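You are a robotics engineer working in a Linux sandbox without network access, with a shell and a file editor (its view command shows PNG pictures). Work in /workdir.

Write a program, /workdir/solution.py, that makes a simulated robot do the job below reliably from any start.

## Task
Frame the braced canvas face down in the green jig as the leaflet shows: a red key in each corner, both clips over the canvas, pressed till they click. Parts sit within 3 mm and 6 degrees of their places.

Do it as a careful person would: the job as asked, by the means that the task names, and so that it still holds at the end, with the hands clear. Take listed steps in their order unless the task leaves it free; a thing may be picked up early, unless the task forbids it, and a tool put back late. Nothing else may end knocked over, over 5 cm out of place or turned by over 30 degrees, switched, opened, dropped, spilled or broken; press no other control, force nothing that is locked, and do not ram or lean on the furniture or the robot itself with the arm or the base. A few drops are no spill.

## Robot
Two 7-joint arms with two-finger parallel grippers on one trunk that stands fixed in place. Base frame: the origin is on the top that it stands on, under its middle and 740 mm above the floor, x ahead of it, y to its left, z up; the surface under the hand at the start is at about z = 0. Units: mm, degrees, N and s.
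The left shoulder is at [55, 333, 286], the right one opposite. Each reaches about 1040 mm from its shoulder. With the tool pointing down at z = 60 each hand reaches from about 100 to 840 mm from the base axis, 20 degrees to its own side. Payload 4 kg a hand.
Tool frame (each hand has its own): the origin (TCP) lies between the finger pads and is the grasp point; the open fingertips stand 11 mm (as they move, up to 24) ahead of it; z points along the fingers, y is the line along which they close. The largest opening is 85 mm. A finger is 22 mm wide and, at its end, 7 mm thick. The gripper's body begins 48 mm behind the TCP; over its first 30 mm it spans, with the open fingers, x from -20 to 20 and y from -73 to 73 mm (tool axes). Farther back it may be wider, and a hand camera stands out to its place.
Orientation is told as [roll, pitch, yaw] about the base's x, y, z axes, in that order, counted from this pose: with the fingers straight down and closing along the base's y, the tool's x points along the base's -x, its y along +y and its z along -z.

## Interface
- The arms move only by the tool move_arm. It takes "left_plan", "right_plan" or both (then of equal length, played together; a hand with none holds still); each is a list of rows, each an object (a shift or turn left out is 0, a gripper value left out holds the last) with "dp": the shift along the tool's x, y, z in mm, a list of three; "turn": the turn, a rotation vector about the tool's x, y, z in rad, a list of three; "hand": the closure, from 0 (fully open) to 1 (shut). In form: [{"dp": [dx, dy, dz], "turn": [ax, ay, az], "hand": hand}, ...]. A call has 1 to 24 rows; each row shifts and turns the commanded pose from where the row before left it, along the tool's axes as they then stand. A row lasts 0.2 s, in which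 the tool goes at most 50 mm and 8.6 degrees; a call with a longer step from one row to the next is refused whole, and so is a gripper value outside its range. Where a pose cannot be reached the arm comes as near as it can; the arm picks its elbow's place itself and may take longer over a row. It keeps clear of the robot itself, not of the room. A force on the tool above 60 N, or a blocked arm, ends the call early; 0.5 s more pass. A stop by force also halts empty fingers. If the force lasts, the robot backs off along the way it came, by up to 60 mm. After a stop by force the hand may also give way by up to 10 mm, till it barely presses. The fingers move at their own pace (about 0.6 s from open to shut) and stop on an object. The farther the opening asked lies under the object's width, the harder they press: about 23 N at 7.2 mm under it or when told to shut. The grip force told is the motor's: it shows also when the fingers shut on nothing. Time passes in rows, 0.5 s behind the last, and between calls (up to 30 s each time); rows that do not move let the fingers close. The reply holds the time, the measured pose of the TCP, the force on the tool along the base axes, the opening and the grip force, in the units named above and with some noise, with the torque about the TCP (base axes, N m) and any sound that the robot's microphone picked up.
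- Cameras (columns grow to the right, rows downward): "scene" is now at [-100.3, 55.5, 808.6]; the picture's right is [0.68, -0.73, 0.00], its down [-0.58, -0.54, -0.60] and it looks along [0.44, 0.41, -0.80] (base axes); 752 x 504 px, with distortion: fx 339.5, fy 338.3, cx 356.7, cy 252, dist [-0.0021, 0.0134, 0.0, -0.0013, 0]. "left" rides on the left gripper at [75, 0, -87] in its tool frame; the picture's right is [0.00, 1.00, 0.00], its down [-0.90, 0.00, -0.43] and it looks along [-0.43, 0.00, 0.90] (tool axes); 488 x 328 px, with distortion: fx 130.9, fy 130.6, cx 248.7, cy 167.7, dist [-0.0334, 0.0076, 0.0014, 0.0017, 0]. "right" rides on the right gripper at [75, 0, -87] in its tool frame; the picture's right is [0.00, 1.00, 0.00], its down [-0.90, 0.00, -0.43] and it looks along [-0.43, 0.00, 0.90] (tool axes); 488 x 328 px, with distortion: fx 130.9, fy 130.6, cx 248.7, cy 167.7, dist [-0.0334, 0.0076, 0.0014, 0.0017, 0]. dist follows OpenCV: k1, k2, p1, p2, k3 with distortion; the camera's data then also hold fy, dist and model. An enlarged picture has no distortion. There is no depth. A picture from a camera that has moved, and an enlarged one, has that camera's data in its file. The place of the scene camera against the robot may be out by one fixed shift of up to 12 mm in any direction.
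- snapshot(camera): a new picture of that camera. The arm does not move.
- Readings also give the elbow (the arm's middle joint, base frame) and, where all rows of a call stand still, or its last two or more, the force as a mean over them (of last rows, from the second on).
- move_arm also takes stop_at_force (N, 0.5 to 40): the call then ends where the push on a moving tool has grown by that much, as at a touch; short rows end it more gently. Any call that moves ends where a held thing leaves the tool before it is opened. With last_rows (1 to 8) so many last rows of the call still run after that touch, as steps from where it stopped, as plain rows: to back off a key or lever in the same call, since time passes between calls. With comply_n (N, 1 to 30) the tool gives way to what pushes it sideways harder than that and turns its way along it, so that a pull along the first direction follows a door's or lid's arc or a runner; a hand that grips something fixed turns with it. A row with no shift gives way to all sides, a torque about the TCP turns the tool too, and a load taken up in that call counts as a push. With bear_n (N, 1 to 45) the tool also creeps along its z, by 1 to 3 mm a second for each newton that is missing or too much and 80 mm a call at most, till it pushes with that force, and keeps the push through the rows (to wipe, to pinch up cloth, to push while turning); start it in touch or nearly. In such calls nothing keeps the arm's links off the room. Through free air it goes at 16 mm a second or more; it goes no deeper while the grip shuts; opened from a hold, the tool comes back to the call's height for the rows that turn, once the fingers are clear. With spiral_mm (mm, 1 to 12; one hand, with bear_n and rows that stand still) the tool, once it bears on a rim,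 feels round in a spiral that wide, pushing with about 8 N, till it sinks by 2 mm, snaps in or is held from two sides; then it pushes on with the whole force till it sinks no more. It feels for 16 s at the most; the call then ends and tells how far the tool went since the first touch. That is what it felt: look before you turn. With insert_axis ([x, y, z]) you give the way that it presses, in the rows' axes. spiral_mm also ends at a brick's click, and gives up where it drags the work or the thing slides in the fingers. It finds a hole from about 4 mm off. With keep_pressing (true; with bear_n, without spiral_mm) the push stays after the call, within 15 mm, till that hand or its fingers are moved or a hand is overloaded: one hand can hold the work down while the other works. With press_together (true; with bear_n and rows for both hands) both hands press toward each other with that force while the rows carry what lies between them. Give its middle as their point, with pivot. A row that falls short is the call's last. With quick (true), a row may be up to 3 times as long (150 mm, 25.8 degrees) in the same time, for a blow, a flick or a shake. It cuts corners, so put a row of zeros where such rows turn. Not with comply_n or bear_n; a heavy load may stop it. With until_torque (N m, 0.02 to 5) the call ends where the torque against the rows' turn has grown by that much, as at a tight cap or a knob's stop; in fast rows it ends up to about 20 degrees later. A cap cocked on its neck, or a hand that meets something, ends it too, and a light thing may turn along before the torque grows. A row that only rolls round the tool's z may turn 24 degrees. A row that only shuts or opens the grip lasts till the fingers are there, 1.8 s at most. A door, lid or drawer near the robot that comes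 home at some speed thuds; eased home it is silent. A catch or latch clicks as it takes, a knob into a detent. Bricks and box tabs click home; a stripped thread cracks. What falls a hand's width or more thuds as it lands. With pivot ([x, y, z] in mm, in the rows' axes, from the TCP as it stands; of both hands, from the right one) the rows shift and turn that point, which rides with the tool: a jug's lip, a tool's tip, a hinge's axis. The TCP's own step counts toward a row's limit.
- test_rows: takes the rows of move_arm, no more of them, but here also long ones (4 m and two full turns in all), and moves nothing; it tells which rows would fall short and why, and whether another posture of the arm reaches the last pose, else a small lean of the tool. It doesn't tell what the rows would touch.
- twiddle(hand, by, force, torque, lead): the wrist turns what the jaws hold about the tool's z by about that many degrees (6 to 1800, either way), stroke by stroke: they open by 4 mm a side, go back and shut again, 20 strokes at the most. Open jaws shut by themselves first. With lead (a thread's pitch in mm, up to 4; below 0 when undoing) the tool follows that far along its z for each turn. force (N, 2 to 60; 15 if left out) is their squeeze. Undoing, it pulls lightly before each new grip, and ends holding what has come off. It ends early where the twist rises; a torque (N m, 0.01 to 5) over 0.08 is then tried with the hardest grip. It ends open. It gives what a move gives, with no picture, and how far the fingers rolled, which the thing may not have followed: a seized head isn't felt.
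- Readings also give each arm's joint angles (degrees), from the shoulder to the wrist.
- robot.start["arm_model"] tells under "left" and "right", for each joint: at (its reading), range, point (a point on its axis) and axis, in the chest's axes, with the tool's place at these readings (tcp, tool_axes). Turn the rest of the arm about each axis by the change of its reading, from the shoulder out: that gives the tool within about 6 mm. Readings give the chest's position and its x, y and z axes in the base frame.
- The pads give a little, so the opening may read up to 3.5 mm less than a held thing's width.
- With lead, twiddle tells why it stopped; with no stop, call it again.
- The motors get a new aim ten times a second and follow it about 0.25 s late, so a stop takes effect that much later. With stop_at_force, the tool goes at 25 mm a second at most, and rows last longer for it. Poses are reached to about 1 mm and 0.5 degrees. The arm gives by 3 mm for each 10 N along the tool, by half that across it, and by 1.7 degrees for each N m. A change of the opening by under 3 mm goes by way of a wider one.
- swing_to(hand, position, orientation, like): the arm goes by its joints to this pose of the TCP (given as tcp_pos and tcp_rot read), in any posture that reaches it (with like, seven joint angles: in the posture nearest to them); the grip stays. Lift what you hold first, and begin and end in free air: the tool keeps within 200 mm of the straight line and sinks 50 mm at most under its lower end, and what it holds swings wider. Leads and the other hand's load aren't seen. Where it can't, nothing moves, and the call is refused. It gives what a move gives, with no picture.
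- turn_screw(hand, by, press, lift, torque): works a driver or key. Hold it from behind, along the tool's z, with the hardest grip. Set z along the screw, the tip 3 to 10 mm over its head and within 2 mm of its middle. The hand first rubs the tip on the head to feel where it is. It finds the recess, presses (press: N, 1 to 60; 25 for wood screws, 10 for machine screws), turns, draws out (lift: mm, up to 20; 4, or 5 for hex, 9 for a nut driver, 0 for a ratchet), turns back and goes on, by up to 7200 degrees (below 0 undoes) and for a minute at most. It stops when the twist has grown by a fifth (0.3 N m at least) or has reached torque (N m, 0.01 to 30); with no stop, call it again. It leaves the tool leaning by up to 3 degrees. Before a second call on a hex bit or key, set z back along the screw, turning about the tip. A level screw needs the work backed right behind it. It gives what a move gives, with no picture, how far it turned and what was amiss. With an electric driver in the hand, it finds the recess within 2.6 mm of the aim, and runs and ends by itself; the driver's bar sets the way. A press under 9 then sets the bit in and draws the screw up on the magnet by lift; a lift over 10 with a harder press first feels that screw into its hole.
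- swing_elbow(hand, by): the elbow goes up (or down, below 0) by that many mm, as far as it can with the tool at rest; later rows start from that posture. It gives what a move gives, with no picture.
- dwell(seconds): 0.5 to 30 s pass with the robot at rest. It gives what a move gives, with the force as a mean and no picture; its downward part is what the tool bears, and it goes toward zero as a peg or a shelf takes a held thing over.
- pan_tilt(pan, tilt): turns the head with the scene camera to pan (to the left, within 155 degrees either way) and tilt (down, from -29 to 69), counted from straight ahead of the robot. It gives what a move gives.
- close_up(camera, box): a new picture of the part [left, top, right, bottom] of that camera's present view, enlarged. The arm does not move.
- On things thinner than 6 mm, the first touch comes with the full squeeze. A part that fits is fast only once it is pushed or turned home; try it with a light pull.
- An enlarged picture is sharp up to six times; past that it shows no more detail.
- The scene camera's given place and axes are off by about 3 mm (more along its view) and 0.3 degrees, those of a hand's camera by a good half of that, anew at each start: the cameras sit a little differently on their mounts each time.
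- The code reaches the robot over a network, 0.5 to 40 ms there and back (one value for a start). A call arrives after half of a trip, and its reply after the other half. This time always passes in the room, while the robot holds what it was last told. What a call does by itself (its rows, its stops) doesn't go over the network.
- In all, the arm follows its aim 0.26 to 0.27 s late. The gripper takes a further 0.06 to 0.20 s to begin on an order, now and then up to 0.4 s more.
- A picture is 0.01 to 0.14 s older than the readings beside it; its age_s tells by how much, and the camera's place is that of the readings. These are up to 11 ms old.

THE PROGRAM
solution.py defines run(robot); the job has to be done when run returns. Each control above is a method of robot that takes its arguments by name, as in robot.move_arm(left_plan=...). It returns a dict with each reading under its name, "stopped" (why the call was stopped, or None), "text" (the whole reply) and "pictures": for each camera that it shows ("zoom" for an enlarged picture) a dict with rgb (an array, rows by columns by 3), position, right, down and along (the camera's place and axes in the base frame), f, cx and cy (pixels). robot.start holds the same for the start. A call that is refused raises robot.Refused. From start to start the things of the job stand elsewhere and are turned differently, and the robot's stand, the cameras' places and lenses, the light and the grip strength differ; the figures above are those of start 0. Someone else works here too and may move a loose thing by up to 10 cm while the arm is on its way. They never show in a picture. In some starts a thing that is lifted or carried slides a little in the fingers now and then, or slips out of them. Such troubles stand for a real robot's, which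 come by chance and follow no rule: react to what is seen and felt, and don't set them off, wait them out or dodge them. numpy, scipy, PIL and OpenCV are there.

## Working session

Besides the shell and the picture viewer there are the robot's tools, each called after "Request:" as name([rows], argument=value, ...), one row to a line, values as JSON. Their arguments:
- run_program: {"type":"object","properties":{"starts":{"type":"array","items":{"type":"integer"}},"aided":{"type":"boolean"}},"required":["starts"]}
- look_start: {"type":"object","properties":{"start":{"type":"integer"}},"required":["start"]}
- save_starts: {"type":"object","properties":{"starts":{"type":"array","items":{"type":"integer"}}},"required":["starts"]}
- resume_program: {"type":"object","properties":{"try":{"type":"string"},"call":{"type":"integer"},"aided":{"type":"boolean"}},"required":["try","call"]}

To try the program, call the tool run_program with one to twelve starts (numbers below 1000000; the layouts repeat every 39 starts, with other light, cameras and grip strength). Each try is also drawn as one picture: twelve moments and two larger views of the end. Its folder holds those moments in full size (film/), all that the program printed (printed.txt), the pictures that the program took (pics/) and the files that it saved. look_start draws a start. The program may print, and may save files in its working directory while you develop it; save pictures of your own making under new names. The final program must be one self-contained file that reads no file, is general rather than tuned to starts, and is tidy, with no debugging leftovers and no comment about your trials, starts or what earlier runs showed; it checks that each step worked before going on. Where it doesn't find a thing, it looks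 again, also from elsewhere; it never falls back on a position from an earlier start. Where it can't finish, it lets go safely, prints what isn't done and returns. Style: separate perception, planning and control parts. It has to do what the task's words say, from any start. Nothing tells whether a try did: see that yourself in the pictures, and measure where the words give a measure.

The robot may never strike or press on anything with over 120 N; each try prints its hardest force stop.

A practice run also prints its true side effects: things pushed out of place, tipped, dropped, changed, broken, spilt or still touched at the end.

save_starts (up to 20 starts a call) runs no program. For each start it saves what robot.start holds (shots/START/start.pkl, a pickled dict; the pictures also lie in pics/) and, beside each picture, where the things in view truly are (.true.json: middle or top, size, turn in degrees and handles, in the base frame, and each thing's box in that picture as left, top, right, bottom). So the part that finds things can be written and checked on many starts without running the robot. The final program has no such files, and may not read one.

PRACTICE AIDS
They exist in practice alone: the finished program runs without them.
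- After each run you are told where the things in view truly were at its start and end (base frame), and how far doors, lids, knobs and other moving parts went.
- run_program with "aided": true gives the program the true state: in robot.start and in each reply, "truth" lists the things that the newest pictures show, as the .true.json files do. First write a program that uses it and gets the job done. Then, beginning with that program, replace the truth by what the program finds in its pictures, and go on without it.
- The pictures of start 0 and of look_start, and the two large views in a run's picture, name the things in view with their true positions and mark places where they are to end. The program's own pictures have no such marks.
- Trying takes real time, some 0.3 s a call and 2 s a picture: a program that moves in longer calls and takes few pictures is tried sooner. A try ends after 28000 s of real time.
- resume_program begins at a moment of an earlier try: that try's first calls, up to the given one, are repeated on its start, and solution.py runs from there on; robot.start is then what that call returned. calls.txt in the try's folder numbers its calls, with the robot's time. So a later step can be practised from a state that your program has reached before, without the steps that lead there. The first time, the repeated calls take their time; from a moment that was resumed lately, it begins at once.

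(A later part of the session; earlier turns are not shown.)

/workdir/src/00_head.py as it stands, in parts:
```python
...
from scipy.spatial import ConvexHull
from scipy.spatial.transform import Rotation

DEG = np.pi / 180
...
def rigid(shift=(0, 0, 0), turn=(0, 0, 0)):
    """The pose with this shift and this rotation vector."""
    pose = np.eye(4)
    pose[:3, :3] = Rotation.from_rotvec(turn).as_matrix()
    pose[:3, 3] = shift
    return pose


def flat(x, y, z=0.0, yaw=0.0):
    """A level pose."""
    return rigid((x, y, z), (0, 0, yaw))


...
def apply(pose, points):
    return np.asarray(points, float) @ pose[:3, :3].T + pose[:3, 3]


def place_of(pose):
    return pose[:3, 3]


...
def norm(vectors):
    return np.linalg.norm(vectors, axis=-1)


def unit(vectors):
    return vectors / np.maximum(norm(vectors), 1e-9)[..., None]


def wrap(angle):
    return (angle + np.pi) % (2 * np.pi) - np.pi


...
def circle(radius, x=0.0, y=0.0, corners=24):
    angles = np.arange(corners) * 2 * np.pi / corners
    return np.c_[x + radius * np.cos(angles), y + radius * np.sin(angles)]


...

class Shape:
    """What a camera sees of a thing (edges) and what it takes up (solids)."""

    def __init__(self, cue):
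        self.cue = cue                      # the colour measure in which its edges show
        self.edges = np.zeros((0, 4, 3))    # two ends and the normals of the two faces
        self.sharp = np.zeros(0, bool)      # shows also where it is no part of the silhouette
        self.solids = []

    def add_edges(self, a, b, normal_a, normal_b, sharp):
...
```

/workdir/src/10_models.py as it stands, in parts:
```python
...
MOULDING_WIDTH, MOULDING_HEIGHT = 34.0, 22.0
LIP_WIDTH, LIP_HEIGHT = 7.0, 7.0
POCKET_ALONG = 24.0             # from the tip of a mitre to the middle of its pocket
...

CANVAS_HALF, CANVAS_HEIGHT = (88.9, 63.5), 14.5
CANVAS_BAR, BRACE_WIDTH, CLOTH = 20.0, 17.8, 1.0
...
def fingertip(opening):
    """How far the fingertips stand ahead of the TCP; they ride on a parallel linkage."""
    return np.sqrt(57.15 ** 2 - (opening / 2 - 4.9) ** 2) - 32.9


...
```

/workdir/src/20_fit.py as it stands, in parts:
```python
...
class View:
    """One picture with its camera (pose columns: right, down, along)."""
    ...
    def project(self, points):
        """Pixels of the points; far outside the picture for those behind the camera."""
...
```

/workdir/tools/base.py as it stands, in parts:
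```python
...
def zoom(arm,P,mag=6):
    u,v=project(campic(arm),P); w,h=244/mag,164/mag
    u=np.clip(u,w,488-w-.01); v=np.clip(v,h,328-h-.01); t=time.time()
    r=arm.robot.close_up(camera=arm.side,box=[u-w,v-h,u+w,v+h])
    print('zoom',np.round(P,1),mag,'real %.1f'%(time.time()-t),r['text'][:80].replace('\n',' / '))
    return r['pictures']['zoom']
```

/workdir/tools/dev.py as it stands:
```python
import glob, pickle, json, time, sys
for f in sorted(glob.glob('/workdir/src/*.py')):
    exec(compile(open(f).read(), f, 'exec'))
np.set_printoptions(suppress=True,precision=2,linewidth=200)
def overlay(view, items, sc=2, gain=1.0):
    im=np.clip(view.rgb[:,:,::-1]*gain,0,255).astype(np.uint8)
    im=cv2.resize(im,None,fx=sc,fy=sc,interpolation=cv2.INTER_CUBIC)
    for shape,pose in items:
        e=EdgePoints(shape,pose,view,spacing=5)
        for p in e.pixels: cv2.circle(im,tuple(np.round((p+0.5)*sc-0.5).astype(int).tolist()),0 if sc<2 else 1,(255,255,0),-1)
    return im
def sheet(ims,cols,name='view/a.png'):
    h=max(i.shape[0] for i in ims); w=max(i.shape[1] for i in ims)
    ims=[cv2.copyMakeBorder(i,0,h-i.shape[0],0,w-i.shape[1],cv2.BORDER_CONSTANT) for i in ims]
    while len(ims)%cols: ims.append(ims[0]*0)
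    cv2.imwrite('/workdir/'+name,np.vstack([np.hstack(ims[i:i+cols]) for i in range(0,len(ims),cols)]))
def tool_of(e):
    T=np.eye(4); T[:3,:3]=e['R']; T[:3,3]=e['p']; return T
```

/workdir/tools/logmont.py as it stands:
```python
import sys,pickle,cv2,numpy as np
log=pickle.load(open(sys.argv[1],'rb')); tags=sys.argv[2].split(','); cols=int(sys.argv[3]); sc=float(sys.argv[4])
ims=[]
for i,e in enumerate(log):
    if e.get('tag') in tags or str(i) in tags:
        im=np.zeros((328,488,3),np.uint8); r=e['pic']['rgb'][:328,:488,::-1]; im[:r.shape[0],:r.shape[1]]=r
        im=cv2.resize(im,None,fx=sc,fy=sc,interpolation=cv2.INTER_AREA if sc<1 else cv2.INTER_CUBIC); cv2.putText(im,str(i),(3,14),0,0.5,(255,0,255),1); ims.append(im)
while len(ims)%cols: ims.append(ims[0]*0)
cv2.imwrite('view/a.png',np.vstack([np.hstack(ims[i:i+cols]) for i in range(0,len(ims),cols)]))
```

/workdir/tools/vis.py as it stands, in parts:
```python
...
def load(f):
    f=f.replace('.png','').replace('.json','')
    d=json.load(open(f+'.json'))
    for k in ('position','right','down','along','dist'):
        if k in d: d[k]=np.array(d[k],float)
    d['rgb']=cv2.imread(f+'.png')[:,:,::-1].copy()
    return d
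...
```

```bash
cd /workdir; grep -v '^zoom\|^x t\|^d t' runs/012_start3/printed.txt | cut -c1-175
```

```text
line t 264.1 [376.2, 106.6, 119.9] [0.1, -25.2, 44.7] cmd [377.6 107.5 120.6] F [0.11, 0.13, 0.08] w 0.0 g 35.4  []
line t 266.3 [375.7, 108.5, 67.0] [0.1, -25.1, 44.7] cmd [377.6 107.5  66.6] F [0.3, -0.39, -0.22] w 0.0 g 35.6  []
press 3 tip z 0.0 t 267.6 [375.7, 106.9, 63.4] [0.1, -25.1, 44.7] cmd [377.6 107.5  63.6] F [0.05, 0.34, -0.41] w 0.0 g 35.4  []
     tip [375.9 107.1  36.8]
press 1 tip z 0.0 t 268.8 [375.9, 106.7, 62.0] [0.1, -25.1, 44.7] cmd [377.6 107.5  61.6] F [-0.26, 0.0, -0.2] w 0.0 g 35.4  []
     tip [376.1 106.9  35.4]
press 0 tip z 0.0 t 269.9 [375.9, 106.6, 60.8] [0.1, -25.1, 44.7] cmd [377.6 107.5  60.6] F [0.05, -0.06, -0.44] w 0.0 g 34.9  []
     tip [376.1 106.8  34.2]
press -1 tip z 0.0 t 271.1 [376.0, 106.3, 60.1] [0.1, -25.1, 44.7] cmd [377.6 107.5  59.6] F [-0.1, -0.24, 0.36] w 0.0 g 34.1  []
     tip [376.2 106.5  33.5]
press -2 tip z 0.0 t 272.2 [376.0, 106.3, 60.0] [0.1, -25.1, 44.7] cmd [377.6 107.5  58.6] F [-0.08, 0.23, 2.32] w 0.0 g 33.9  []
     tip [376.2 106.5  33.4]
press -3 tip z 0.0 t 273.3 [376.0, 106.2, 60.0] [0.1, -25.1, 44.7] cmd [377.6 107.5  57.6] F [-1.1, 0.83, 5.65] w 0.0 g 33.5  []
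     tip [376.2 106.4  33.4]
press -5 tip z 0.0 t 274.5 [376.1, 106.2, 59.8] [0.1, -25.1, 44.7] cmd [377.6 107.5  55.6] F [-1.85, 0.97, 10.68] w 0.0 g 33.6  []
     tip [376.3 106.4  33.2]
press -7 tip z 0.0 t 275.6 [376.1, 106.3, 59.7] [-0.1, -25.1, 44.8] cmd [377.6 107.5  53.6] F [-3.02, 0.58, 17.9] w 0.0 g 33.9  []
     tip [376.3 106.5  33.1]
press -9 tip z 0.0 t 276.8 [376.1, 106.3, 59.6] [-0.1, -25.1, 44.8] cmd [377.6 107.5  51.6] F [-3.55, 0.67, 20.89] w 0.0 g 33.5  []
     tip [376.3 106.5  33. ]
press -11 tip z 0.0 t 277.9 [376.0, 106.2, 59.4] [0.0, -25.1, 44.8] cmd [377.6 107.5  49.6] F [-4.98, 2.36, 26.27] w 0.0 g 33.6  []
     tip [376.2 106.4  32.8]
press -13 tip z 0.0 t 279.1 [376.0, 106.3, 59.3] [-0.2, -25.2, 44.9] cmd [377.6 107.5  47.6] F [-3.86, 2.28, 30.67] w 0.0 g 33.5  []
     tip [376.3 106.5  32.7]
line t 280.8 [377.0, 106.6, 121.1] [0.1, -25.1, 44.7] cmd [377.6 107.5 120.6] F [-0.06, 0.13, 0.57] w 0.0 g 34.7  []
   e [-0.9 -0.8  0.3]
   e [-1.2 -0.8  0.4]
   e [-1.4 -0.8 -0.7]
   e [-0.6 -0.6 -0.5]
   e [-0.9 -0.5  0.1]
   e [-1.2 -0.7 -0.6]
   e [-0.7 -0.5 -0.7]
   e [-1.  -0.5 -0.7]
   e [-1.3 -0.5 -0.7]
   e [-1.6 -0.5 -0.7]
   e [-1.3 -0.5 -0.7]
   e [-1.7 -0.6 -0.9]
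   e [-2.   0.3 -0.8]
   e [-1.7  0.3 -0.8]
   e [-0.9 -0.7 -0.9]
   e [-1.6 -0.9 -0.7]
still e [-1.6 -0.8 -0.7]
still e [-1.6 -0.8 -0.7]
still e [-1.6 -0.8 -0.7]
still e [-1.6 -0.8 -0.7]
still e [-1.6 -0.8 -0.7]
still e [-1.6 -0.8 -0.7]
swing e [-0.1 -0.2  0.4] 1.0 [-84.0, -49.6, -108.5, 113.5, 149.0, -45.1, -58.1]
   e [-0.3 -0.  -1.1]
swing e [-0.2  0.3  0.1] 1.0 [-82.1, -51.2, -104.4, 114.2, 145.6, -47.2, -54.3]
   e [-0.3  0.9  0.9]
swing e [ 0.   0.1 -0.3] 0.8999999999999773 [-82.0, -53.7, -102.2, 113.8, 142.0, -48.9, -50.8]
   e [-0.7  0.1 -0.6]
swing e [-0.2 -0.2  0.2] 0.8999999999999773 [-81.9, -55.9, -100.2, 113.8, 138.9, -50.3, -47.9]
   e [ 0.5  0.4 -0.7]
swing e [-0.7 -0.4  0.1] 0.9000000000000341 [-81.5, -55.3, -100.4, 113.0, 140.3, -50.9, -49.5]
   e [ 1.1 -0.9 -0.6]
swing e [-0.4  0.3 -0.3] 0.8999999999999773 [-81.1, -55.1, -100.2, 114.3, 139.9, -50.0, -48.7]
   e [-0.1  0.3 -0.3]
```

```bash
cd /workdir
sed -i 's/LIP_WIDTH, LIP_HEIGHT = 7.0, 7.0/LIP_WIDTH, LIP_HEIGHT = 7.0, 6.5/; s/(88.9, 63.5), 14.5/(88.9, 63.5), 14.8/' src/10_models.py
python - <<'E'
import pickle
log=pickle.load(open('/workdir/runs/008_start3/log.pkl','rb'))
print([(i,e['tag']) for i,e in enumerate(log) if e['tag']=='post'])
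s=pickle.load(open('/workdir/shots/3/start.pkl','rb'))
print(s.keys()); print(s['arm_model']['left'])
for k in range(20):
    s=pickle.load(open('/workdir/shots/%d/start.pkl'%k,'rb'))
    print(k,s['left_joint angles'],s['right_joint angles'],s['left_tcp_pos'],s['right_tcp_pos'],s['chest position'],s.get('head pan, tilt'))
E
python tools/logmont.py runs/008_start3/log.pkl post 2 1
```

```text
[(28, 'post'), (29, 'post'), (30, 'post'), (31, 'post')]
dict_keys(['stopped', 'text', 'time', 'left_tcp_pos', 'left_tcp_rot', 'left_contact_force', 'left_wrist_torque', 'left_grip_width', 'left_grasp_force', 'left_joint angles', 'left_elbow', 'right_tcp_pos', 'right_tcp_rot', 'right_contact_force', 'right_wrist_torque', 'right_grip_width', 'right_grasp_force', 'right_joint angles', 'right_elbow', 'chest position', 'chest axes', 'head pan, tilt', 'pictures', 'arm_model'])
{'at': [-29.44, 26.24, -58.99, 86.81, 22.72, 79.8, 149.03], 'range': [[-175.0, 175.0], [-126.0, 126.0], [-175.0, 175.0], [2.0, 145.0], [-175.0, 175.0], [-117.0, 117.0], [-175.0, 175.0]], 'point': [[60.0, 330.0, -128.3], [57.4, 334.7, 0.0], [135.2, 386.0, 188.7], [213.6, 426.4, 379.8], [386.8, 315.6, 345.3], [476.1, 261.8, 326.5], [476.1, 261.9, 159.0]], 'axis': [[0.0, 0.0, -1.0], [-0.4915, 0.8709, 0.0], [0.3851, 0.2173, 0.8969], [0.4163, 0.8265, -0.379], [0.8438, -0.5064, -0.1775], [0.5147, 0.8573, 0.0012], [0.0002, 0.0013, -1.0]], 'slides': [False, False, False, False, False, False, False], 'tcp': [476.1, 262.0, 17.0], 'tool_axes': [[-1.0, 0.0002, -0.0002], [0.0002, 1.0, 0.0013], [0.0002, 0.0013, -1.0]]}
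0 [-61.7, 24.4, 15.8, 82.2, -6.7, 74.3, -102.0] [46.7, 20.4, 0.8, 78.5, -0.3, 81.0, 134.1] [208.2, 781.5, 273.3] [376.1, 1.5, 321.6] [-0.2, -0.1, 285.8] [42.9, 52.9]
1 [-2.0, 17.9, -36.6, 87.2, 10.8, 78.5, 144.5] [120.2, -30.8, 73.7, 99.8, 29.5, 89.7, 130.9] [432.2, 156.6, 316.4] [375.6, -265.3, 342.7] [-0.0, -0.2, 285.7] [-10.9, 68.8]
2 [-71.0, 24.5, 28.5, 79.1, -11.6, 79.3, -80.5] [48.9, 24.3, -0.2, 77.8, 0.1, 77.9, 131.0] [68.1, 805.2, 298.4] [374.4, 33.4, 293.7] [-0.1, -0.1, 285.7] [30.3, 58.6]
3 [-29.4, 26.2, -59.0, 86.8, 22.7, 79.8, 149.0] [-24.5, 32.2, -59.7, 89.0, 28.4, 75.3, 141.3] [476.4, 261.7, 302.8] [490.6, -234.0, 258.5] [-0.1, -0.1, 285.8] [8.7, 68.8]
4 [5.1, 8.7, 37.2, 98.5, -5.5, 74.5, -146.8] [53.6, 27.2, 2.7, 69.0, -1.2, 83.8, 128.9] [385.5, 491.3, 307.5] [369.9, 69.3, 316.5] [0.1, 0.1, 285.7] [12.9, 62.5]
5 [-75.8, 23.6, 21.1, 80.0, -8.5, 78.0, -82.9] [52.3, 25.0, 4.1, 75.3, -1.8, 79.7, 131.6] [65.3, 802.3, 294.7] [373.6, 43.7, 301.3] [-0.1, 0.1, 285.9] [26.6, 62.7]
6 [-77.7, 23.2, 18.1, 80.1, -7.2, 77.8, -84.0] [46.5, 22.6, -0.9, 81.9, 0.4, 75.5, 132.5] [64.7, 801.1, 294.7] [376.1, 12.3, 286.1] [-0.0, -0.1, 285.8] [31.1, 58.2]
7 [43.1, 22.4, -4.1, 87.0, 1.7, 70.7, 132.6] [45.3, 29.4, 82.7, 104.6, -30.5, 73.7, -134.3] [376.2, 1.4, 262.0] [431.1, -398.6, 248.8] [-0.0, 0.1, 285.7] [-18.9, 68.5]
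8 [24.4, 36.8, -14.8, 48.3, 8.8, 95.7, 144.6] [116.4, -30.2, 72.1, 101.3, 28.6, 88.9, 132.5] [541.4, 44.5, 346.5] [368.9, -275.0, 340.5] [0.0, 0.1, 285.9] [-1.4, 68.3]
9 [21.6, 38.8, -22.2, 56.0, 13.7, 87.4, 140.1] [11.2, 31.0, 53.3, 77.7, -24.6, 83.1, -139.1] [542.6, 32.4, 292.7] [518.1, -494.8, 294.6] [0.1, 0.1, 285.8] [-5.6, 68.1]
10 [-13.8, 15.5, -42.8, 98.0, 11.1, 70.8, 148.4] [17.2, 23.7, -22.9, 79.4, 9.2, 78.8, 139.8] [413.5, 201.2, 280.6] [452.5, -82.4, 302.6] [0.1, -0.1, 285.7] [1.8, 66.2]
11 [13.8, 38.1, -31.9, 62.1, 19.1, 84.5, 138.2] [15.8, 21.4, 45.5, 94.5, -16.0, 70.8, -147.0] [540.4, 61.1, 282.0] [465.8, -450.0, 261.5] [0.0, -0.0, 285.8] [5.9, 68.1]
12 [-80.5, 24.3, 13.7, 84.7, -5.9, 71.7, -85.1] [49.7, 23.7, 1.5, 75.8, -0.6, 80.5, 131.7] [64.8, 801.0, 259.8] [375.1, 31.5, 309.5] [0.0, -0.0, 285.7] [36.9, 61.1]
13 [-1.8, 15.4, -32.9, 88.2, 8.5, 78.9, 148.2] [-16.6, 31.6, -50.5, 87.9, 25.1, 72.3, 142.6] [427.0, 170.8, 323.6] [500.3, -212.2, 244.9] [0.0, 0.1, 285.6] [2.3, 68.8]
14 [-64.8, 5.3, 8.2, 94.8, -0.8, 79.9, -106.9] [43.8, 22.6, -3.3, 87.0, 1.4, 70.5, 132.7] [168.7, 662.5, 339.9] [376.2, -0.2, 260.3] [0.1, -0.0, 285.7] [25.9, 58.6]
15 [-85.6, 4.6, 4.7, 93.3, -0.4, 82.1, -89.6] [49.1, 26.3, -0.7, 81.5, 0.3, 72.2, 130.1] [62.1, 676.1, 352.3] [374.0, 40.7, 257.4] [0.0, 0.0, 285.8] [29.7, 62.8]
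16 [-77.6, 23.5, 18.3, 80.0, -7.4, 77.7, -83.9] [48.6, 21.6, 1.9, 74.2, -0.7, 84.2, 133.2] [65.5, 802.5, 293.5] [375.6, 15.3, 335.7] [-0.0, -0.0, 286.0] [44.1, 63.8]
17 [-3.2, 19.9, -37.9, 93.9, 12.8, 70.6, 142.7] [-43.2, 39.1, -85.9, 92.6, 39.2, 85.3, 134.8] [431.5, 159.2, 270.0] [459.3, -290.4, 285.4] [-0.2, 0.0, 285.7] [1.8, 65.2]
18 [-11.3, 29.1, 28.4, 81.4, -14.0, 73.0, -139.3] [47.8, 21.8, 0.2, 72.4, -0.1, 85.8, 132.4] [493.8, 567.7, 248.9] [375.7, 18.0, 343.9] [-0.0, 0.1, 285.8] [16.6, 63.8]
19 [21.9, 22.7, -17.3, 71.4, 6.6, 86.8, 141.7] [26.7, 30.9, 55.9, 87.3, -26.0, 75.7, -148.0] [453.8, 75.0, 348.3] [521.8, -394.5, 254.5] [0.1, 0.0, 285.7] [-6.6, 66.0]
```

View /workdir/view/a.png

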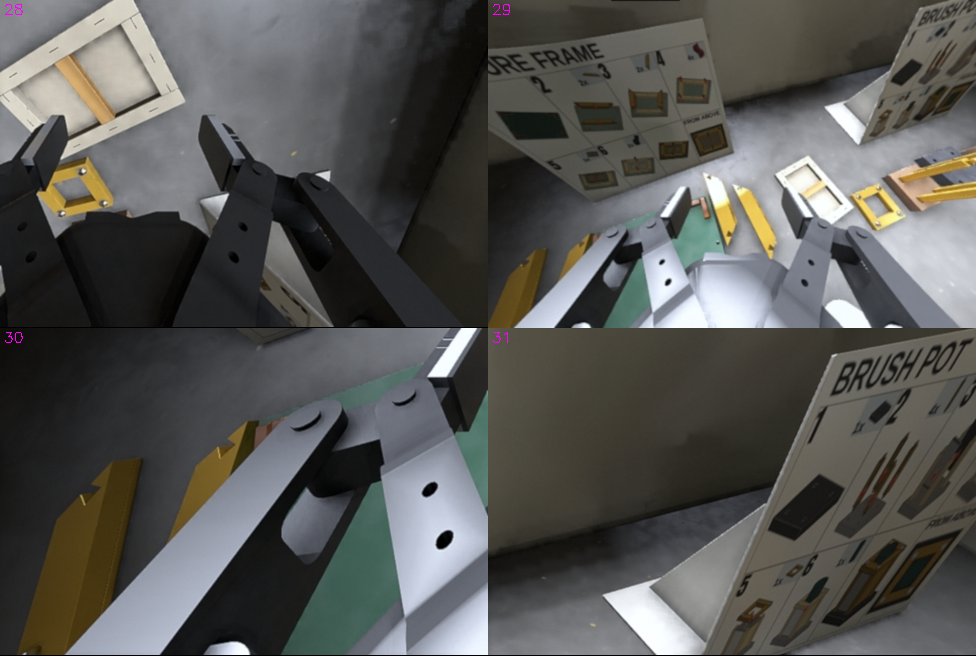

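```bash
cd /workdir; cat > src/50_kinematics.py <<'E'


# ======================================================================================
# Planning, part 1: the arms' kinematics and bodies
# ======================================================================================

TOOL_DOWN = np.diag([-1.0, 1.0, -1.0, 1.0])     # fingers straight down, closing along y
TURN_WEIGHT = 300.0                             # mm that count as much as one radian

# Balls that cover an arm: the joint whose frame carries it (7 is the tool), its place, its radius.
ARM_BALLS = np.array(
    [(1, 0, y, 0, 50) for y in (-25, 25)] + [(1, 0, 0, z, 56) for z in (70, 140)]
    + [(2, 0, 0, z, 54) for z in (0, 70, 140)] + [(3, 0, y, 0, 50) for y in (-25, 25)]
    + [(3, 0, 0, 70, 56), (3, 0, 0, 140, 46), (4, 0, 0, 0, 42), (4, 0, 0, 55, 46)]
    + [(5, 0, y, 0, 42) for y in (-20, 20)] + [(5, 0, 0, 55, 46), (6, 0, 0, 0, 42)]
    + [(7, 0, 0, -160, 46), (7, 32, 0, -160, 42), (7, 0, 0, -110, 46), (7, 72, 0, -102, 34)]
    + [(7, 0, y, -62, 36) for y in (-38, 0, 38)], float)
FOREARM, HAND = 9, 17       # where these begin among the balls


def tool_pose(position, roll_pitch_yaw):
    """The pose that a reading of the robot tells."""
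    return rigid(position, Rotation.from_euler("xyz", roll_pitch_yaw, degrees=True).as_rotvec()) @ TOOL_DOWN


def roll_pitch_yaw(pose):
    return Rotation.from_matrix((pose @ TOOL_DOWN)[:3, :3]).as_euler("xyz", degrees=True).tolist()


def spins(axis, angles):
    """A stack of rotations about y (axis 1) or z (axis 2)."""
    i, j = (2, 0) if axis == 1 else (0, 1)
    turns = np.zeros((len(angles), 3, 3))
    turns[:, axis, axis] = 1
    turns[:, i, i] = turns[:, j, j] = np.cos(angles)
    turns[:, j, i] = np.sin(angles)
    turns[:, i, j] = -turns[:, j, i]
    return turns


class Chain:
    """One arm. With all joints at zero it stands upright, its axes along z and y in turn."""

    def __init__(self, model, chest):
        pose, points, axes = rigid(chest), [], []
        for axis, point, reading in zip(unit(np.array(model["axis"])), np.array(model["point"]), model["at"]):
            points.append(apply(pose, point))
            axes.append(pose[:3, :3] @ axis)
            pose = pose @ rigid(point, -reading * DEG * axis) @ rigid(-point)
        self.points = np.vstack(points + [apply(pose, model["tcp"])])
        self.signs = np.round(np.sum(axes, 1))
        self.tool_axes = np.round(pose[:3, :3] @ np.transpose(model["tool_axes"]))
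        self.low, self.high = np.transpose(model["range"]) * DEG
        self.shoulder = np.r_[self.points[0, :2], self.points[1, 2]]
        self.upper, self.fore, self.hand = np.diff(self.points[[1, 3, 5, 7], 2])

    def frames(self, postures):
        """The poses of the seven joints and of the tool, for each posture."""
        postures = np.atleast_2d(postures) * self.signs
        frames = np.tile(np.eye(4), (len(postures), 8, 1, 1))
        turn, place = np.eye(3), self.points[0]
        for j in range(7):
            turn = turn @ spins(2 - j % 2, postures[:, j])
            frames[:, j, :3, :3], frames[:, j, :3, 3] = turn, place
            place = place + turn @ (self.points[j + 1] - self.points[j])
        frames[:, 7, :3, :3], frames[:, 7, :3, 3] = turn @ self.tool_axes, place
        return frames

    def tools(self, postures):
        return self.frames(postures)[:, 7]

    def settle(self, postures, poses, rounds=4):
        """The nearest postures that give the tool poses, and how far each one misses."""
        for last in range(rounds, -1, -1):
            frames = self.frames(postures)
            tools = frames[:, 7]
            turn = Rotation.from_matrix(poses[..., :3, :3] @ tools[:, :3, :3].transpose(0, 2, 1))
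            miss = np.c_[poses[..., :3, 3] - tools[:, :3, 3], TURN_WEIGHT * turn.as_rotvec()]
            if not last:
                return postures, norm(miss)
            axes = np.stack([frames[:, j, :3, 2 - j % 2] * self.signs[j] for j in range(7)], 1)
            levers = tools[:, None, :3, 3] - frames[:, :7, :3, 3]
            rates = np.concatenate([np.cross(axes, levers), TURN_WEIGHT * axes], 2)
            gain = np.linalg.solve(rates.transpose(0, 2, 1) @ rates + 4 * np.eye(6), miss[..., None])
            postures = postures + (rates @ gain)[..., 0].clip(-0.4, 0.4)

    def within_range(self, postures, margin=2 * DEG):
        return np.all((postures > self.low + margin) & (postures < self.high - margin), -1)

    def postures(self, pose, rolls=np.arange(-90, 91, 15) * DEG):
        """Postures that give the tool pose, for several rolls of the upper arm and both wrists."""
        wrist = place_of(pose) - self.hand * pose[:3, 2] - self.shoulder
        cosine = (wrist @ wrist - self.upper ** 2 - self.fore ** 2) / (2 * self.upper * self.fore)
        if not np.cos(self.high[3]) < cosine < 0.995:
            return np.zeros((0, 7))
        out = self.fore * np.sqrt(1 - cosine ** 2)
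        rolls = rolls[np.abs(out * np.sin(rolls)) < 0.95 * norm(wrist[:2])]
        aside = out * np.sin(rolls)
        ahead = np.sqrt(wrist[:2] @ wrist[:2] - aside ** 2)
        arm = [np.arctan2(wrist[1], wrist[0]) - np.arctan2(aside, ahead),
               np.arctan2(ahead, wrist[2]) - np.arctan2(out * np.cos(rolls), self.upper + self.fore * cosine),
               rolls, np.full(len(rolls), np.arccos(cosine))]
        forearm = spins(2, arm[0]) @ spins(1, arm[1]) @ spins(2, arm[2]) @ spins(1, arm[3])
        rest = forearm.transpose(0, 2, 1) @ pose[:3, :3] @ self.tool_axes.T
        guesses = np.vstack([np.column_stack(arm + [np.arctan2(flip * rest[:, 1, 2], flip * rest[:, 0, 2]),
                                                    flip * np.arccos(rest[:, 2, 2].clip(-1, 1)),
                                                    np.arctan2(flip * rest[:, 2, 1], -flip * rest[:, 2, 0])])
                             for flip in (1, -1)])
        postures, miss = self.settle(guesses * self.signs, pose, 3)
        postures = wrap(postures)
        return postures[(miss < 1) & self.within_range(postures)]

    def balls(self, postures, in_tool=np.zeros((0, 4))):
        """Centres (posture, ball, 3) and radii of the arm's balls and of further ones that the tool carries."""
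        table = np.vstack([ARM_BALLS, np.c_[np.full(len(in_tool), 7), in_tool]])
        frames = self.frames(postures)[:, table[:, 0].astype(int)]
        return np.einsum("nbij,bj->nbi", frames[..., :3, :3], table[:, 1:4]) + frames[..., :3, 3], table[:, 4]

    def column(self):
        """The part of the arm that stays in place."""
        return Balls.along(self.shoulder * [1, 1, 0], self.shoulder - [0, 0, 40], 50)


def finger_balls(opening):
    inner = opening / 2
    return np.array([(0, s * y, z, radius) for s in (-1, 1) for y, z, radius in
                     ((inner + 12, -25, 25), (inner + 6, fingertip(opening) - 13, 14))])
E
python - <<'E'
p='/workdir/src/00_head.py'; s=open(p).read()
s=s.replace('''class Shape:
''','''class Balls:
    """A body made of balls."""

    def __init__(self, centres, radii):
        self.centres = np.asarray(centres, float)
        self.radii = np.broadcast_to(radii, len(self.centres))

    @classmethod
    def along(cls, start, end, radius):
        count = int(2 * norm(np.subtract(end, start)) / radius) + 2
        return cls(np.linspace(start, end, count), radius)

    @classmethod
    def joined(cls, bodies):
        return cls(np.vstack([body.centres for body in bodies]), np.hstack([body.radii for body in bodies]))

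    def distance(self, points):
        return (cdist(points.reshape(-1, 3), self.centres) - self.radii).min(1).reshape(points.shape[:-1])

    def hides(self, points, eye):
        rays, centres = points - eye, self.centres - eye
        length = norm(rays)[:, None]
        ahead = (rays / length) @ centres.T
        nearest = ahead.clip(0, length)
        return np.any((centres ** 2).sum(1) - 2 * nearest * ahead + nearest ** 2 < self.radii ** 2, 1)


class Shape:
''')
s=s.replace("from scipy.spatial.transform","from scipy.spatial.distance import cdist\nfrom scipy.spatial.transform")
open(p,'w').write(s)
E
cat > /tmp/t2.py <<'E'
exec(open('/workdir/tools/dev.py').read())
s=pickle.load(open('shots/3/start.pkl','rb'))
c=Chain(s['arm_model']['left'],s['chest position'])
q=np.radians(s['left_joint angles']); print(c.tools(q)[0], s['left_tcp_pos'], c.points, c.signs)
t=time.time(); Q=c.postures(flat(300,100,50,0.3)@TOOL_DOWN); print(time.time()-t); print(np.degrees(Q))
E
python /tmp/t2.py
cat > tools/ex1.py <<'E'
import pickle
def run(robot):
    C={s:Chain(robot.start['arm_model'][s],robot.start['chest position']) for s in ('left','right')}
    st={'r':robot.start}; log=[]
    def sw(side,T):
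        Q=C[side].postures(T); Q=Q[Q[:,5]>0]; q=Q[np.argmin(np.abs(Q[:,2]))]
        try: st['r']=robot.swing_to(hand=side,position=place_of(T).tolist(),orientation=roll_pitch_yaw(T),like=np.degrees(q).tolist())
        except robot.Refused as e: print('refused',e)
        print(np.degrees(q).round(),st['r'][side+'_joint angles'],st['r']['stopped'])
    def rec(p): log.append(dict(pic=p,q={s:st['r'][s+'_joint angles'] for s in C},w={s:st['r'][s+'_grip_width'] for s in C},tag='x'))
    def zz(side,P,mag):
        T=tool_pose(st['r'][side+'_tcp_pos'],st['r'][side+'_tcp_rot'])
        class A: pass
        a=A(); a.R=T[:3,:3]; a.p=T[:3,3]; a.robot=robot; a.side=side
        rec(zoom(a,np.array(P,float),mag))
    sw('left',flat(420,200,200,-90*DEG)@TOOL_DOWN)
    sw('right',flat(300,-150,230,150*DEG)@TOOL_DOWN@rigid(turn=(0,-45*DEG,0)))
    zz('right',[0,0,150],1.5); zz('right',[0,0,260],3); zz('right',[60,330,200],2); zz('right',[420,200,330],2)
    sw('right',flat(420,-100,300,90*DEG)@TOOL_DOWN@rigid(turn=(0,-70*DEG,0)))
    zz('right',[420,200,330],1.3); zz('right',[60,330,300],1.3)
    sw('left',flat(420,200,200,-10*DEG)@TOOL_DOWN)
    zz('right',[420,200,330],1.3)
    sw('right',flat(400,-330,300,-90*DEG)@TOOL_DOWN)
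    sw('left',flat(300,250,260,-90*DEG)@TOOL_DOWN)
    sw('left',flat(170,190,230,-130*DEG)@TOOL_DOWN@rigid(turn=(0,-50*DEG,0)))
    zz('left',[0,0,200],1.3); zz('left',[60,-330,250],2)
    rec(robot.snapshot(camera='scene')['pictures']['scene'])
    pickle.dump(log,open('log.pkl','wb'))
E
cat src/00_head.py src/10_models.py src/50_kinematics.py tools/base.py tools/ex1.py > solution.py; python -c "
from solution import *
print((flat(300,-150,230,150*DEG)@TOOL_DOWN@rigid(turn=(0,-45*DEG,0))).round(2))"
```

```text
[[ -1.     0.     0.   475.96]
 [  0.     1.     0.   261.44]
 [ -0.     0.    -1.   303.1 ]
 [  0.     0.     0.     1.  ]] [476.4, 261.7, 302.8] [[  59.9   329.9   157.5 ]
 [  59.95  335.27  285.8 ]
 [  59.9   341.71  496.16]
 [  59.97  335.31  706.53]
 [  59.9   328.91  914.92]
 [  59.9   328.73 1020.85]
 [  59.88  328.62 1188.35]
 [  59.86  328.71 1330.35]] [-1.  1.  1.  1.  1.  1.  1.]
0.003112316131591797
[[  -3.47   72.87  -87.99  125.64   77.04   78.54   42.25]
 [  -1.57   57.99  -73.2   125.69   70.49   59.45   48.92]
 [   4.01   46.72  -58.63  125.84   61.76   44.88   57.61]
 [  12.11   39.05  -44.11  126.09   50.53   34.62   68.75]
 [  21.79   34.17  -29.55  126.42   36.39   27.83   82.8 ]
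 [  32.38   31.35  -14.89  126.81   19.25   23.91   99.93]
 [  43.51   30.15   -0.03  127.23    0.03   22.62  119.25]
 [  54.85   30.45   15.09  127.67  -18.99   23.92  138.51]
 [  66.01   32.41   30.41  128.09  -35.57   27.8   155.48]
 [  76.45   36.49   45.83  128.44  -48.9    34.48  169.36]
 [  91.84   54.64   76.83  128.89  -67.2    59.47 -170.65]
 [  94.35   69.74   92.1   128.96  -72.77   78.99 -163.88]
 [  -3.46   72.85  -88.01  125.74 -102.96  -78.51 -137.86]
 [  -1.55   57.95  -73.21  125.78 -109.49  -59.41 -131.19]
 [   4.05   46.68  -58.63  125.93 -118.22  -44.83 -122.5 ]
 [  12.18   39.01  -44.1   126.16 -129.46  -34.56 -111.36]
 [  21.88   34.14  -29.53  126.47 -143.6   -27.79  -97.29]
 [  32.48   31.33  -14.87  126.83 -160.76  -23.89  -80.15]
 [  54.95   30.47   15.11  127.63  161.    -23.95  -41.58]
 [  66.1    32.44   30.43  128.02  144.44  -27.85  -24.62]
 [  76.51   36.53   45.85  128.36  131.12  -34.54  -10.74]
 [  85.46   43.59   61.33  128.62  120.72  -44.72    0.4 ]
 [  91.85   54.67   76.81  128.79  112.81  -59.51    9.25]
 [  94.34   69.76   92.08  128.86  107.23  -79.01   16.02]]
[[   0.61   -0.5    -0.61  300.  ]
 [  -0.35   -0.87    0.35 -150.  ]
 [  -0.71    0.     -0.71  230.  ]
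 [   0.      0.      0.      1.  ]]
```

Request:
run_program(starts=[13])

```text
start 13: the program ran to its end; ended at 68 s after 17 calls; force stops 0; side effects: none; picture: runs/013_start13/film.png
truly, at the start (base frame, mm): long frame moulding middle [338.0, 181.0, 15.0], turned -4.0 degrees; butterfly key middle [153.0, 95.0, 8.0], turned -7.0 degrees; short frame moulding middle [365.0, -204.0, 11.0], turned -170.0 degrees; butterfly key middle [319.0, 474.0, 8.0], turned -76.0 degrees; long frame moulding middle [303.0, 305.0, 15.0], turned 1.0 degrees; butterfly key middle [202.0, 357.0, 8.0], turned 160.0 degrees; short frame moulding middle [245.0, -286.0, 11.0], turned -178.0 degrees; butterfly key middle [276.0, 372.0, 8.0], turned 146.0 degrees; braced canvas middle [287.0, -409.0, 8.0], turned -166.0 degrees; canvas clip middle [91.0, 251.0, 8.0], turned 119.0 degrees; canvas clip middle [377.0, 382.0, 8.0], turned 29.0 degrees; picture frame leaflet middle [609.0, 71.0, 133.0], turned -87.0 degrees
truly, at the end (base frame, mm): long frame moulding middle [338.0, 181.0, 15.0], turned -4.0 degrees; butterfly key middle [153.0, 95.0, 8.0], turned -7.0 degrees; short frame moulding middle [365.0, -204.0, 11.0], turned -170.0 degrees; butterfly key middle [319.0, 474.0, 8.0], turned -76.0 degrees; long frame moulding middle [303.0, 305.0, 15.0], turned 1.0 degrees; butterfly key middle [202.0, 357.0, 8.0], turned 160.0 degrees; short frame moulding middle [245.0, -286.0, 11.0], turned -178.0 degrees; butterfly key middle [276.0, 372.0, 8.0], turned 146.0 degrees; braced canvas middle [287.0, -409.0, 8.0], turned -166.0 degrees; canvas clip middle [91.0, 251.0, 8.0], turned 119.0 degrees; canvas clip middle [377.0, 382.0, 8.0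], turned 29.0 degrees; square pot rim middle [230.0, -563.0, 9.0], turned -90.0 degrees; grooved post middle [264.0, -669.0, 79.0], turned 180.0 degrees; grooved post middle [206.0, -669.0, 79.0], turned 180.0 degrees
[  20.   17.    0.  107.   -0.   55. -110.] [21.1, 17.1, 1.9, 107.6, -0.9, 55.3, -108.5] None
[  9.  28.   0. 103. -27.  87. -28.] [9.0, 28.2, -0.1, 103.3, -26.6, 86.6, -28.3] None
zoom [  0.   0. 150.] 1.5 real 2.3 1.44 times; it has an f, cx and cy of its own
zoom [  0.   0. 260.] 3 real 0.8 2.91 times; it has an f, cx and cy of its own
zoom [ 60. 330. 200.] 2 real 0.8 1.92 times; it has an f, cx and cy of its own
zoom [420. 200. 330.] 2 real 0.7 1.92 times; it has an f, cx and cy of its own
[-10.  26.   0. 119. -71.  79. -35.] [-9.7, 26.0, 0.0, 119.1, -70.7, 78.9, -35.1] None
zoom [420. 200. 330.] 1.3 real 1.2 1.25 times; it has an f, cx and cy of its own
zoom [ 60. 330. 300.] 1.3 real 0.9 1.24 times; it has an f, cx and cy of its own
[ 20.  17.   0. 107.  -0.  55. 170.] [18.8, 17.1, -1.3, 107.5, 0.5, 55.3, 169.4] None
zoom [420. 200. 330.] 1.3 real 1.5 1.25 times; it has an f, cx and cy of its own
[ -0.   5.   0. 102.  -0.  72.  90.] [-4.1, 5.6, -4.4, 102.0, 0.5, 72.4, 89.5] None
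[  18.   -4.    0.  120.    0.   64. -108.] [20.1, -4.3, 2.0, 120.0, 0.1, 64.3, -108.0] None
[ -9.  13.   0. 134. -31.  76. -21.] [-8.1, 13.3, 1.8, 134.5, -31.1, 76.6, -20.5] None
zoom [  0.   0. 200.] 1.3 real 2.9 1.25 times; it has an f, cx and cy of its own
zoom [  60. -330.  250.] 2 real 1.0 1.93 times; it has an f, cx and cy of its own
```

```bash
cd /workdir; cat > /tmp/t3.py <<'E'
exec(open('/workdir/tools/dev.py').read())
s=pickle.load(open('shots/13/start.pkl','rb'))
C={k:Chain(s['arm_model'][k],s['chest position']) for k in ('left','right')}
log=pickle.load(open(glob.glob('runs/013*/log.pkl')[0],'rb'))
ims=[]
for e in log[:9]:
    v=View(e['pic']); im=np.clip(v.rgb[:,:,::-1]*1.3,0,255).astype(np.uint8).copy()
    for k in C:
        c,r=C[k].balls(np.radians(e['q'][k]),finger_balls(e['w'][k])); B=Balls.joined([Balls(c[0],r),C[k].column()])
        if norm(c[0,-1]-v.eye)<200: continue
        m=np.zeros(im.shape[:2],np.uint8)
        U,V=np.meshgrid(np.arange(im.shape[1]),np.arange(im.shape[0]))
        rays=np.stack([(U-v.centre[0])/v.focal[0],(V-v.centre[1])/v.focal[1],U*0+1],-1).reshape(-1,3)@v.pose[:3,:3].T
        m=B.hides(v.eye+3000*rays,v.eye).reshape(m.shape).astype(np.uint8)
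        im[m!=cv2.erode(m,np.ones((3,3)))]=(0,255,255)
    for z in range(0,801,50):
        for x,col in ((0,(255,0,255)),(-160,(0,255,0))):
            p=v.project(np.array([x,0,z])); cv2.circle(im,tuple(int(a) for a in p),1,col,-1)
    ims.append(im)
sheet(ims,3)
E
python /tmp/t3.py
```

```text
(no output)
```

View /workdir/view/a.png

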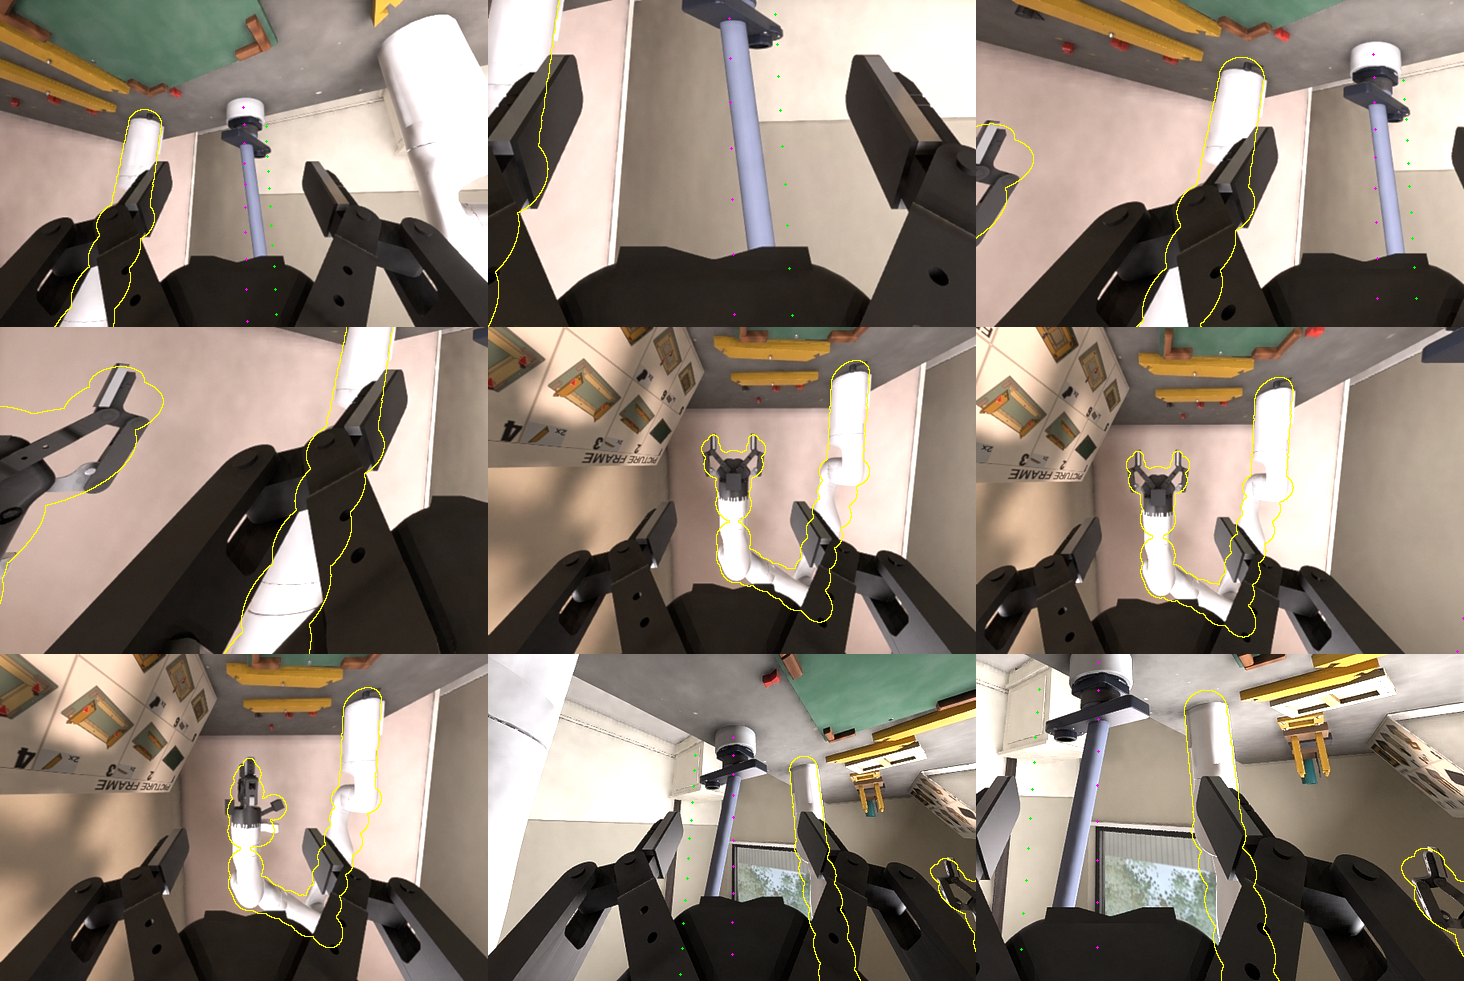

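```bash
cd /workdir; python - <<'E'
p='/workdir/src/50_kinematics.py'; s=open(p).read()
a=s.index("ARM_BALLS = "); b=s.index("def tool_pose")
s=s[:a]+'''ARM_BALLS = np.array(
    [(1, 0, y, z, 50) for y, z in ((-40, 0), (40, 0), (-28, 70), (28, 70))] + [(1, 0, 0, 140, 56)]
    + [(2, 0, 0, z, 52) for z in (0, 70)] + [(2, 0, y, 140, 48) for y in (-22, 22)]
    + [(3, 0, y, 0, 50) for y in (-32, 32)]
    + [(3, 0, 0, 70, 58), (3, 0, 0, 140, 46), (4, 0, 0, 0, 42), (4, 0, 0, 55, 46)]
    + [(5, 0, y, 0, 42) for y in (-22, 22)] + [(5, 0, 0, 55, 48), (6, 0, 0, 0, 42)]
    + [(7, 0, 0, -160, 46), (7, 55, 0, -155, 36), (7, 0, 0, -110, 46), (7, 72, 0, -100, 32)]
    + [(7, 0, y, -62, 36) for y in (-38, 0, 38)], float)
FOREARM, WRIST, HAND = 11, 15, 19       # where these begin among the balls

# The stand of the head: a drum, a plate, the mast and the head itself.
MAST = Balls.joined([Balls.along((0, 0, 10), (0, 0, 50), 54), Balls.along((18, 0, 95), (-110, 0, 95), 42),
                     Balls.along((0, 0, 100), (-160, 0, 780), 24), Balls([(-145, 0, 800)], 95)])


'''+s[b:]
open(p,'w').write(s)
E
cat > /tmp/t4.py <<'E'
exec(open('/workdir/tools/dev.py').read())
ims=[]
for k in (0,2,4,6,8,11):
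    s=pickle.load(open('shots/%d/start.pkl'%k,'rb')); v=View(s['pictures']['scene'])
    t=[x for x in json.load(open('shots/%d/pics/000_scene.true.json'%k))['things'] if x['name']=='picture frame leaflet'][0]
    T=flat(*t['centre'][:2],0,t['yaw']*DEG); print(t, s['pictures']['scene']['dist'])
    im=np.clip(v.rgb[:,:,::-1]*1.5,0,255).astype(np.uint8).copy()
    for x in (-210,210):
        for y,z in ((-96.5,0),(96.5,0),(-96.5+70,265),(-96.5+100,265)):
            p=v.project(apply(T,[x,y,z])); cv2.circle(im,tuple(int(round(a)) for a in p),2,(255,0,255),-1)
    c=v.project(apply(T,[0,0,100])).astype(int); x0=np.clip(c[0]-170,0,752-340); y0=np.clip(c[1]-120,0,504-260)
    ims.append(im[y0:y0+260,x0:x0+340])
sheet(ims,3)
E
python /tmp/t4.py
```

```text
Traceback (most recent call last):
  File "/tmp/t4.py", line 5, in <module>
    t=[x for x in json.load(open('shots/%d/pics/000_scene.true.json'%k))['things'] if x['name']=='picture frame leaflet'][0]
      ~~~~~~~~~~~~~~~~~~~~~~~~~~~~~~~~~~~~~~~~~~~~~~~~~~~~~~~~~~~~~~~~~~~~~~~~~~~~~~~~~~~~~~~~~~~~~~~~~~~~~~~~~~~~~~~~~~~^^^
IndexError: list index out of range
```

```bash
cd /workdir; cat > /tmp/t4.py <<'E'
exec(open('/workdir/tools/dev.py').read())
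ims=[]
for k in range(20):
    s=pickle.load(open('shots/%d/start.pkl'%k,'rb')); v=View(s['pictures']['scene'])
    t=[x for f in glob.glob('shots/%d/pics/*.true.json'%k) for x in json.load(open(f))['things'] if x['name']=='picture frame leaflet']
    if not t: print(k,'none'); continue
    t=t[0]
    T=flat(*t['centre'][:2],0,t['yaw']*DEG); print(k,t['centre'],t['size'],t['yaw'], np.round(s['pictures']['scene']['dist'],3))
    im=np.clip(v.rgb[:,:,::-1]*1.5,0,255).astype(np.uint8).copy()
    for x in (-210,210):
        for y,z in ((-96.5,0),(96.5,0),(-96.5+70,265),(-96.5+100,265)):
            p=v.project(apply(T,[x,y,z])); cv2.circle(im,tuple(int(round(a)) for a in p),2,(255,0,255),-1)
    c=v.project(apply(T,[0,0,100])).astype(int); x0=np.clip(c[0]-170,0,752-340); y0=np.clip(c[1]-120,0,504-260)
    if k%2==0 and len(ims)<6: ims.append(im[y0:y0+260,x0:x0+340])
sheet(ims,3)
E
python /tmp/t4.py
```

```text
0 none
1 [574.0, -92.0, 133.0] [420.0, 193.0, 265.0] -90.0 [-0.    0.01  0.   -0.    0.  ]
2 [563.0, 298.0, 133.0] [420.0, 193.0, 265.0] -93.0 [-0.    0.01  0.   -0.    0.  ]
3 [605.0, -46.0, 133.0] [420.0, 193.0, 265.0] -88.0 [-0.    0.01  0.   -0.    0.  ]
4 [558.0, 30.0, 133.0] [420.0, 193.0, 265.0] -131.0 [-0.    0.01  0.   -0.    0.  ]
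5 [560.0, 218.0, 133.0] [420.0, 193.0, 265.0] -87.0 [-0.    0.01  0.   -0.    0.  ]
6 [542.0, 344.0, 133.0] [420.0, 193.0, 265.0] -99.0 [-0.    0.01  0.   -0.    0.  ]
7 [587.0, -25.0, 133.0] [420.0, 193.0, 265.0] -86.0 [-0.    0.01  0.   -0.    0.  ]
8 [572.0, -49.0, 133.0] [420.0, 193.0, 265.0] -94.0 [-0.    0.01  0.   -0.    0.  ]
9 [565.0, -26.0, 133.0] [420.0, 193.0, 265.0] -89.0 [-0.    0.01  0.   -0.    0.  ]
10 [585.0, 46.0, 133.0] [420.0, 193.0, 265.0] -101.0 [-0.    0.01  0.   -0.    0.  ]
11 [579.0, 5.0, 133.0] [420.0, 193.0, 265.0] -95.0 [-0.    0.01  0.   -0.    0.  ]
12 none
13 [609.0, 71.0, 133.0] [420.0, 193.0, 265.0] -87.0 [-0.    0.01  0.   -0.    0.  ]
14 none
15 [536.0, 219.0, 133.0] [420.0, 193.0, 265.0] -97.0 [-0.    0.01  0.   -0.    0.  ]
16 none
17 [576.0, -111.0, 133.0] [420.0, 193.0, 265.0] -97.0 [-0.    0.01  0.   -0.    0.  ]
18 [561.0, 60.0, 133.0] [420.0, 193.0, 265.0] -138.0 [-0.    0.01  0.   -0.    0.  ]
19 [609.0, -30.0, 133.0] [420.0, 193.0, 265.0] -88.0 [-0.    0.01  0.   -0.    0.  ]
```

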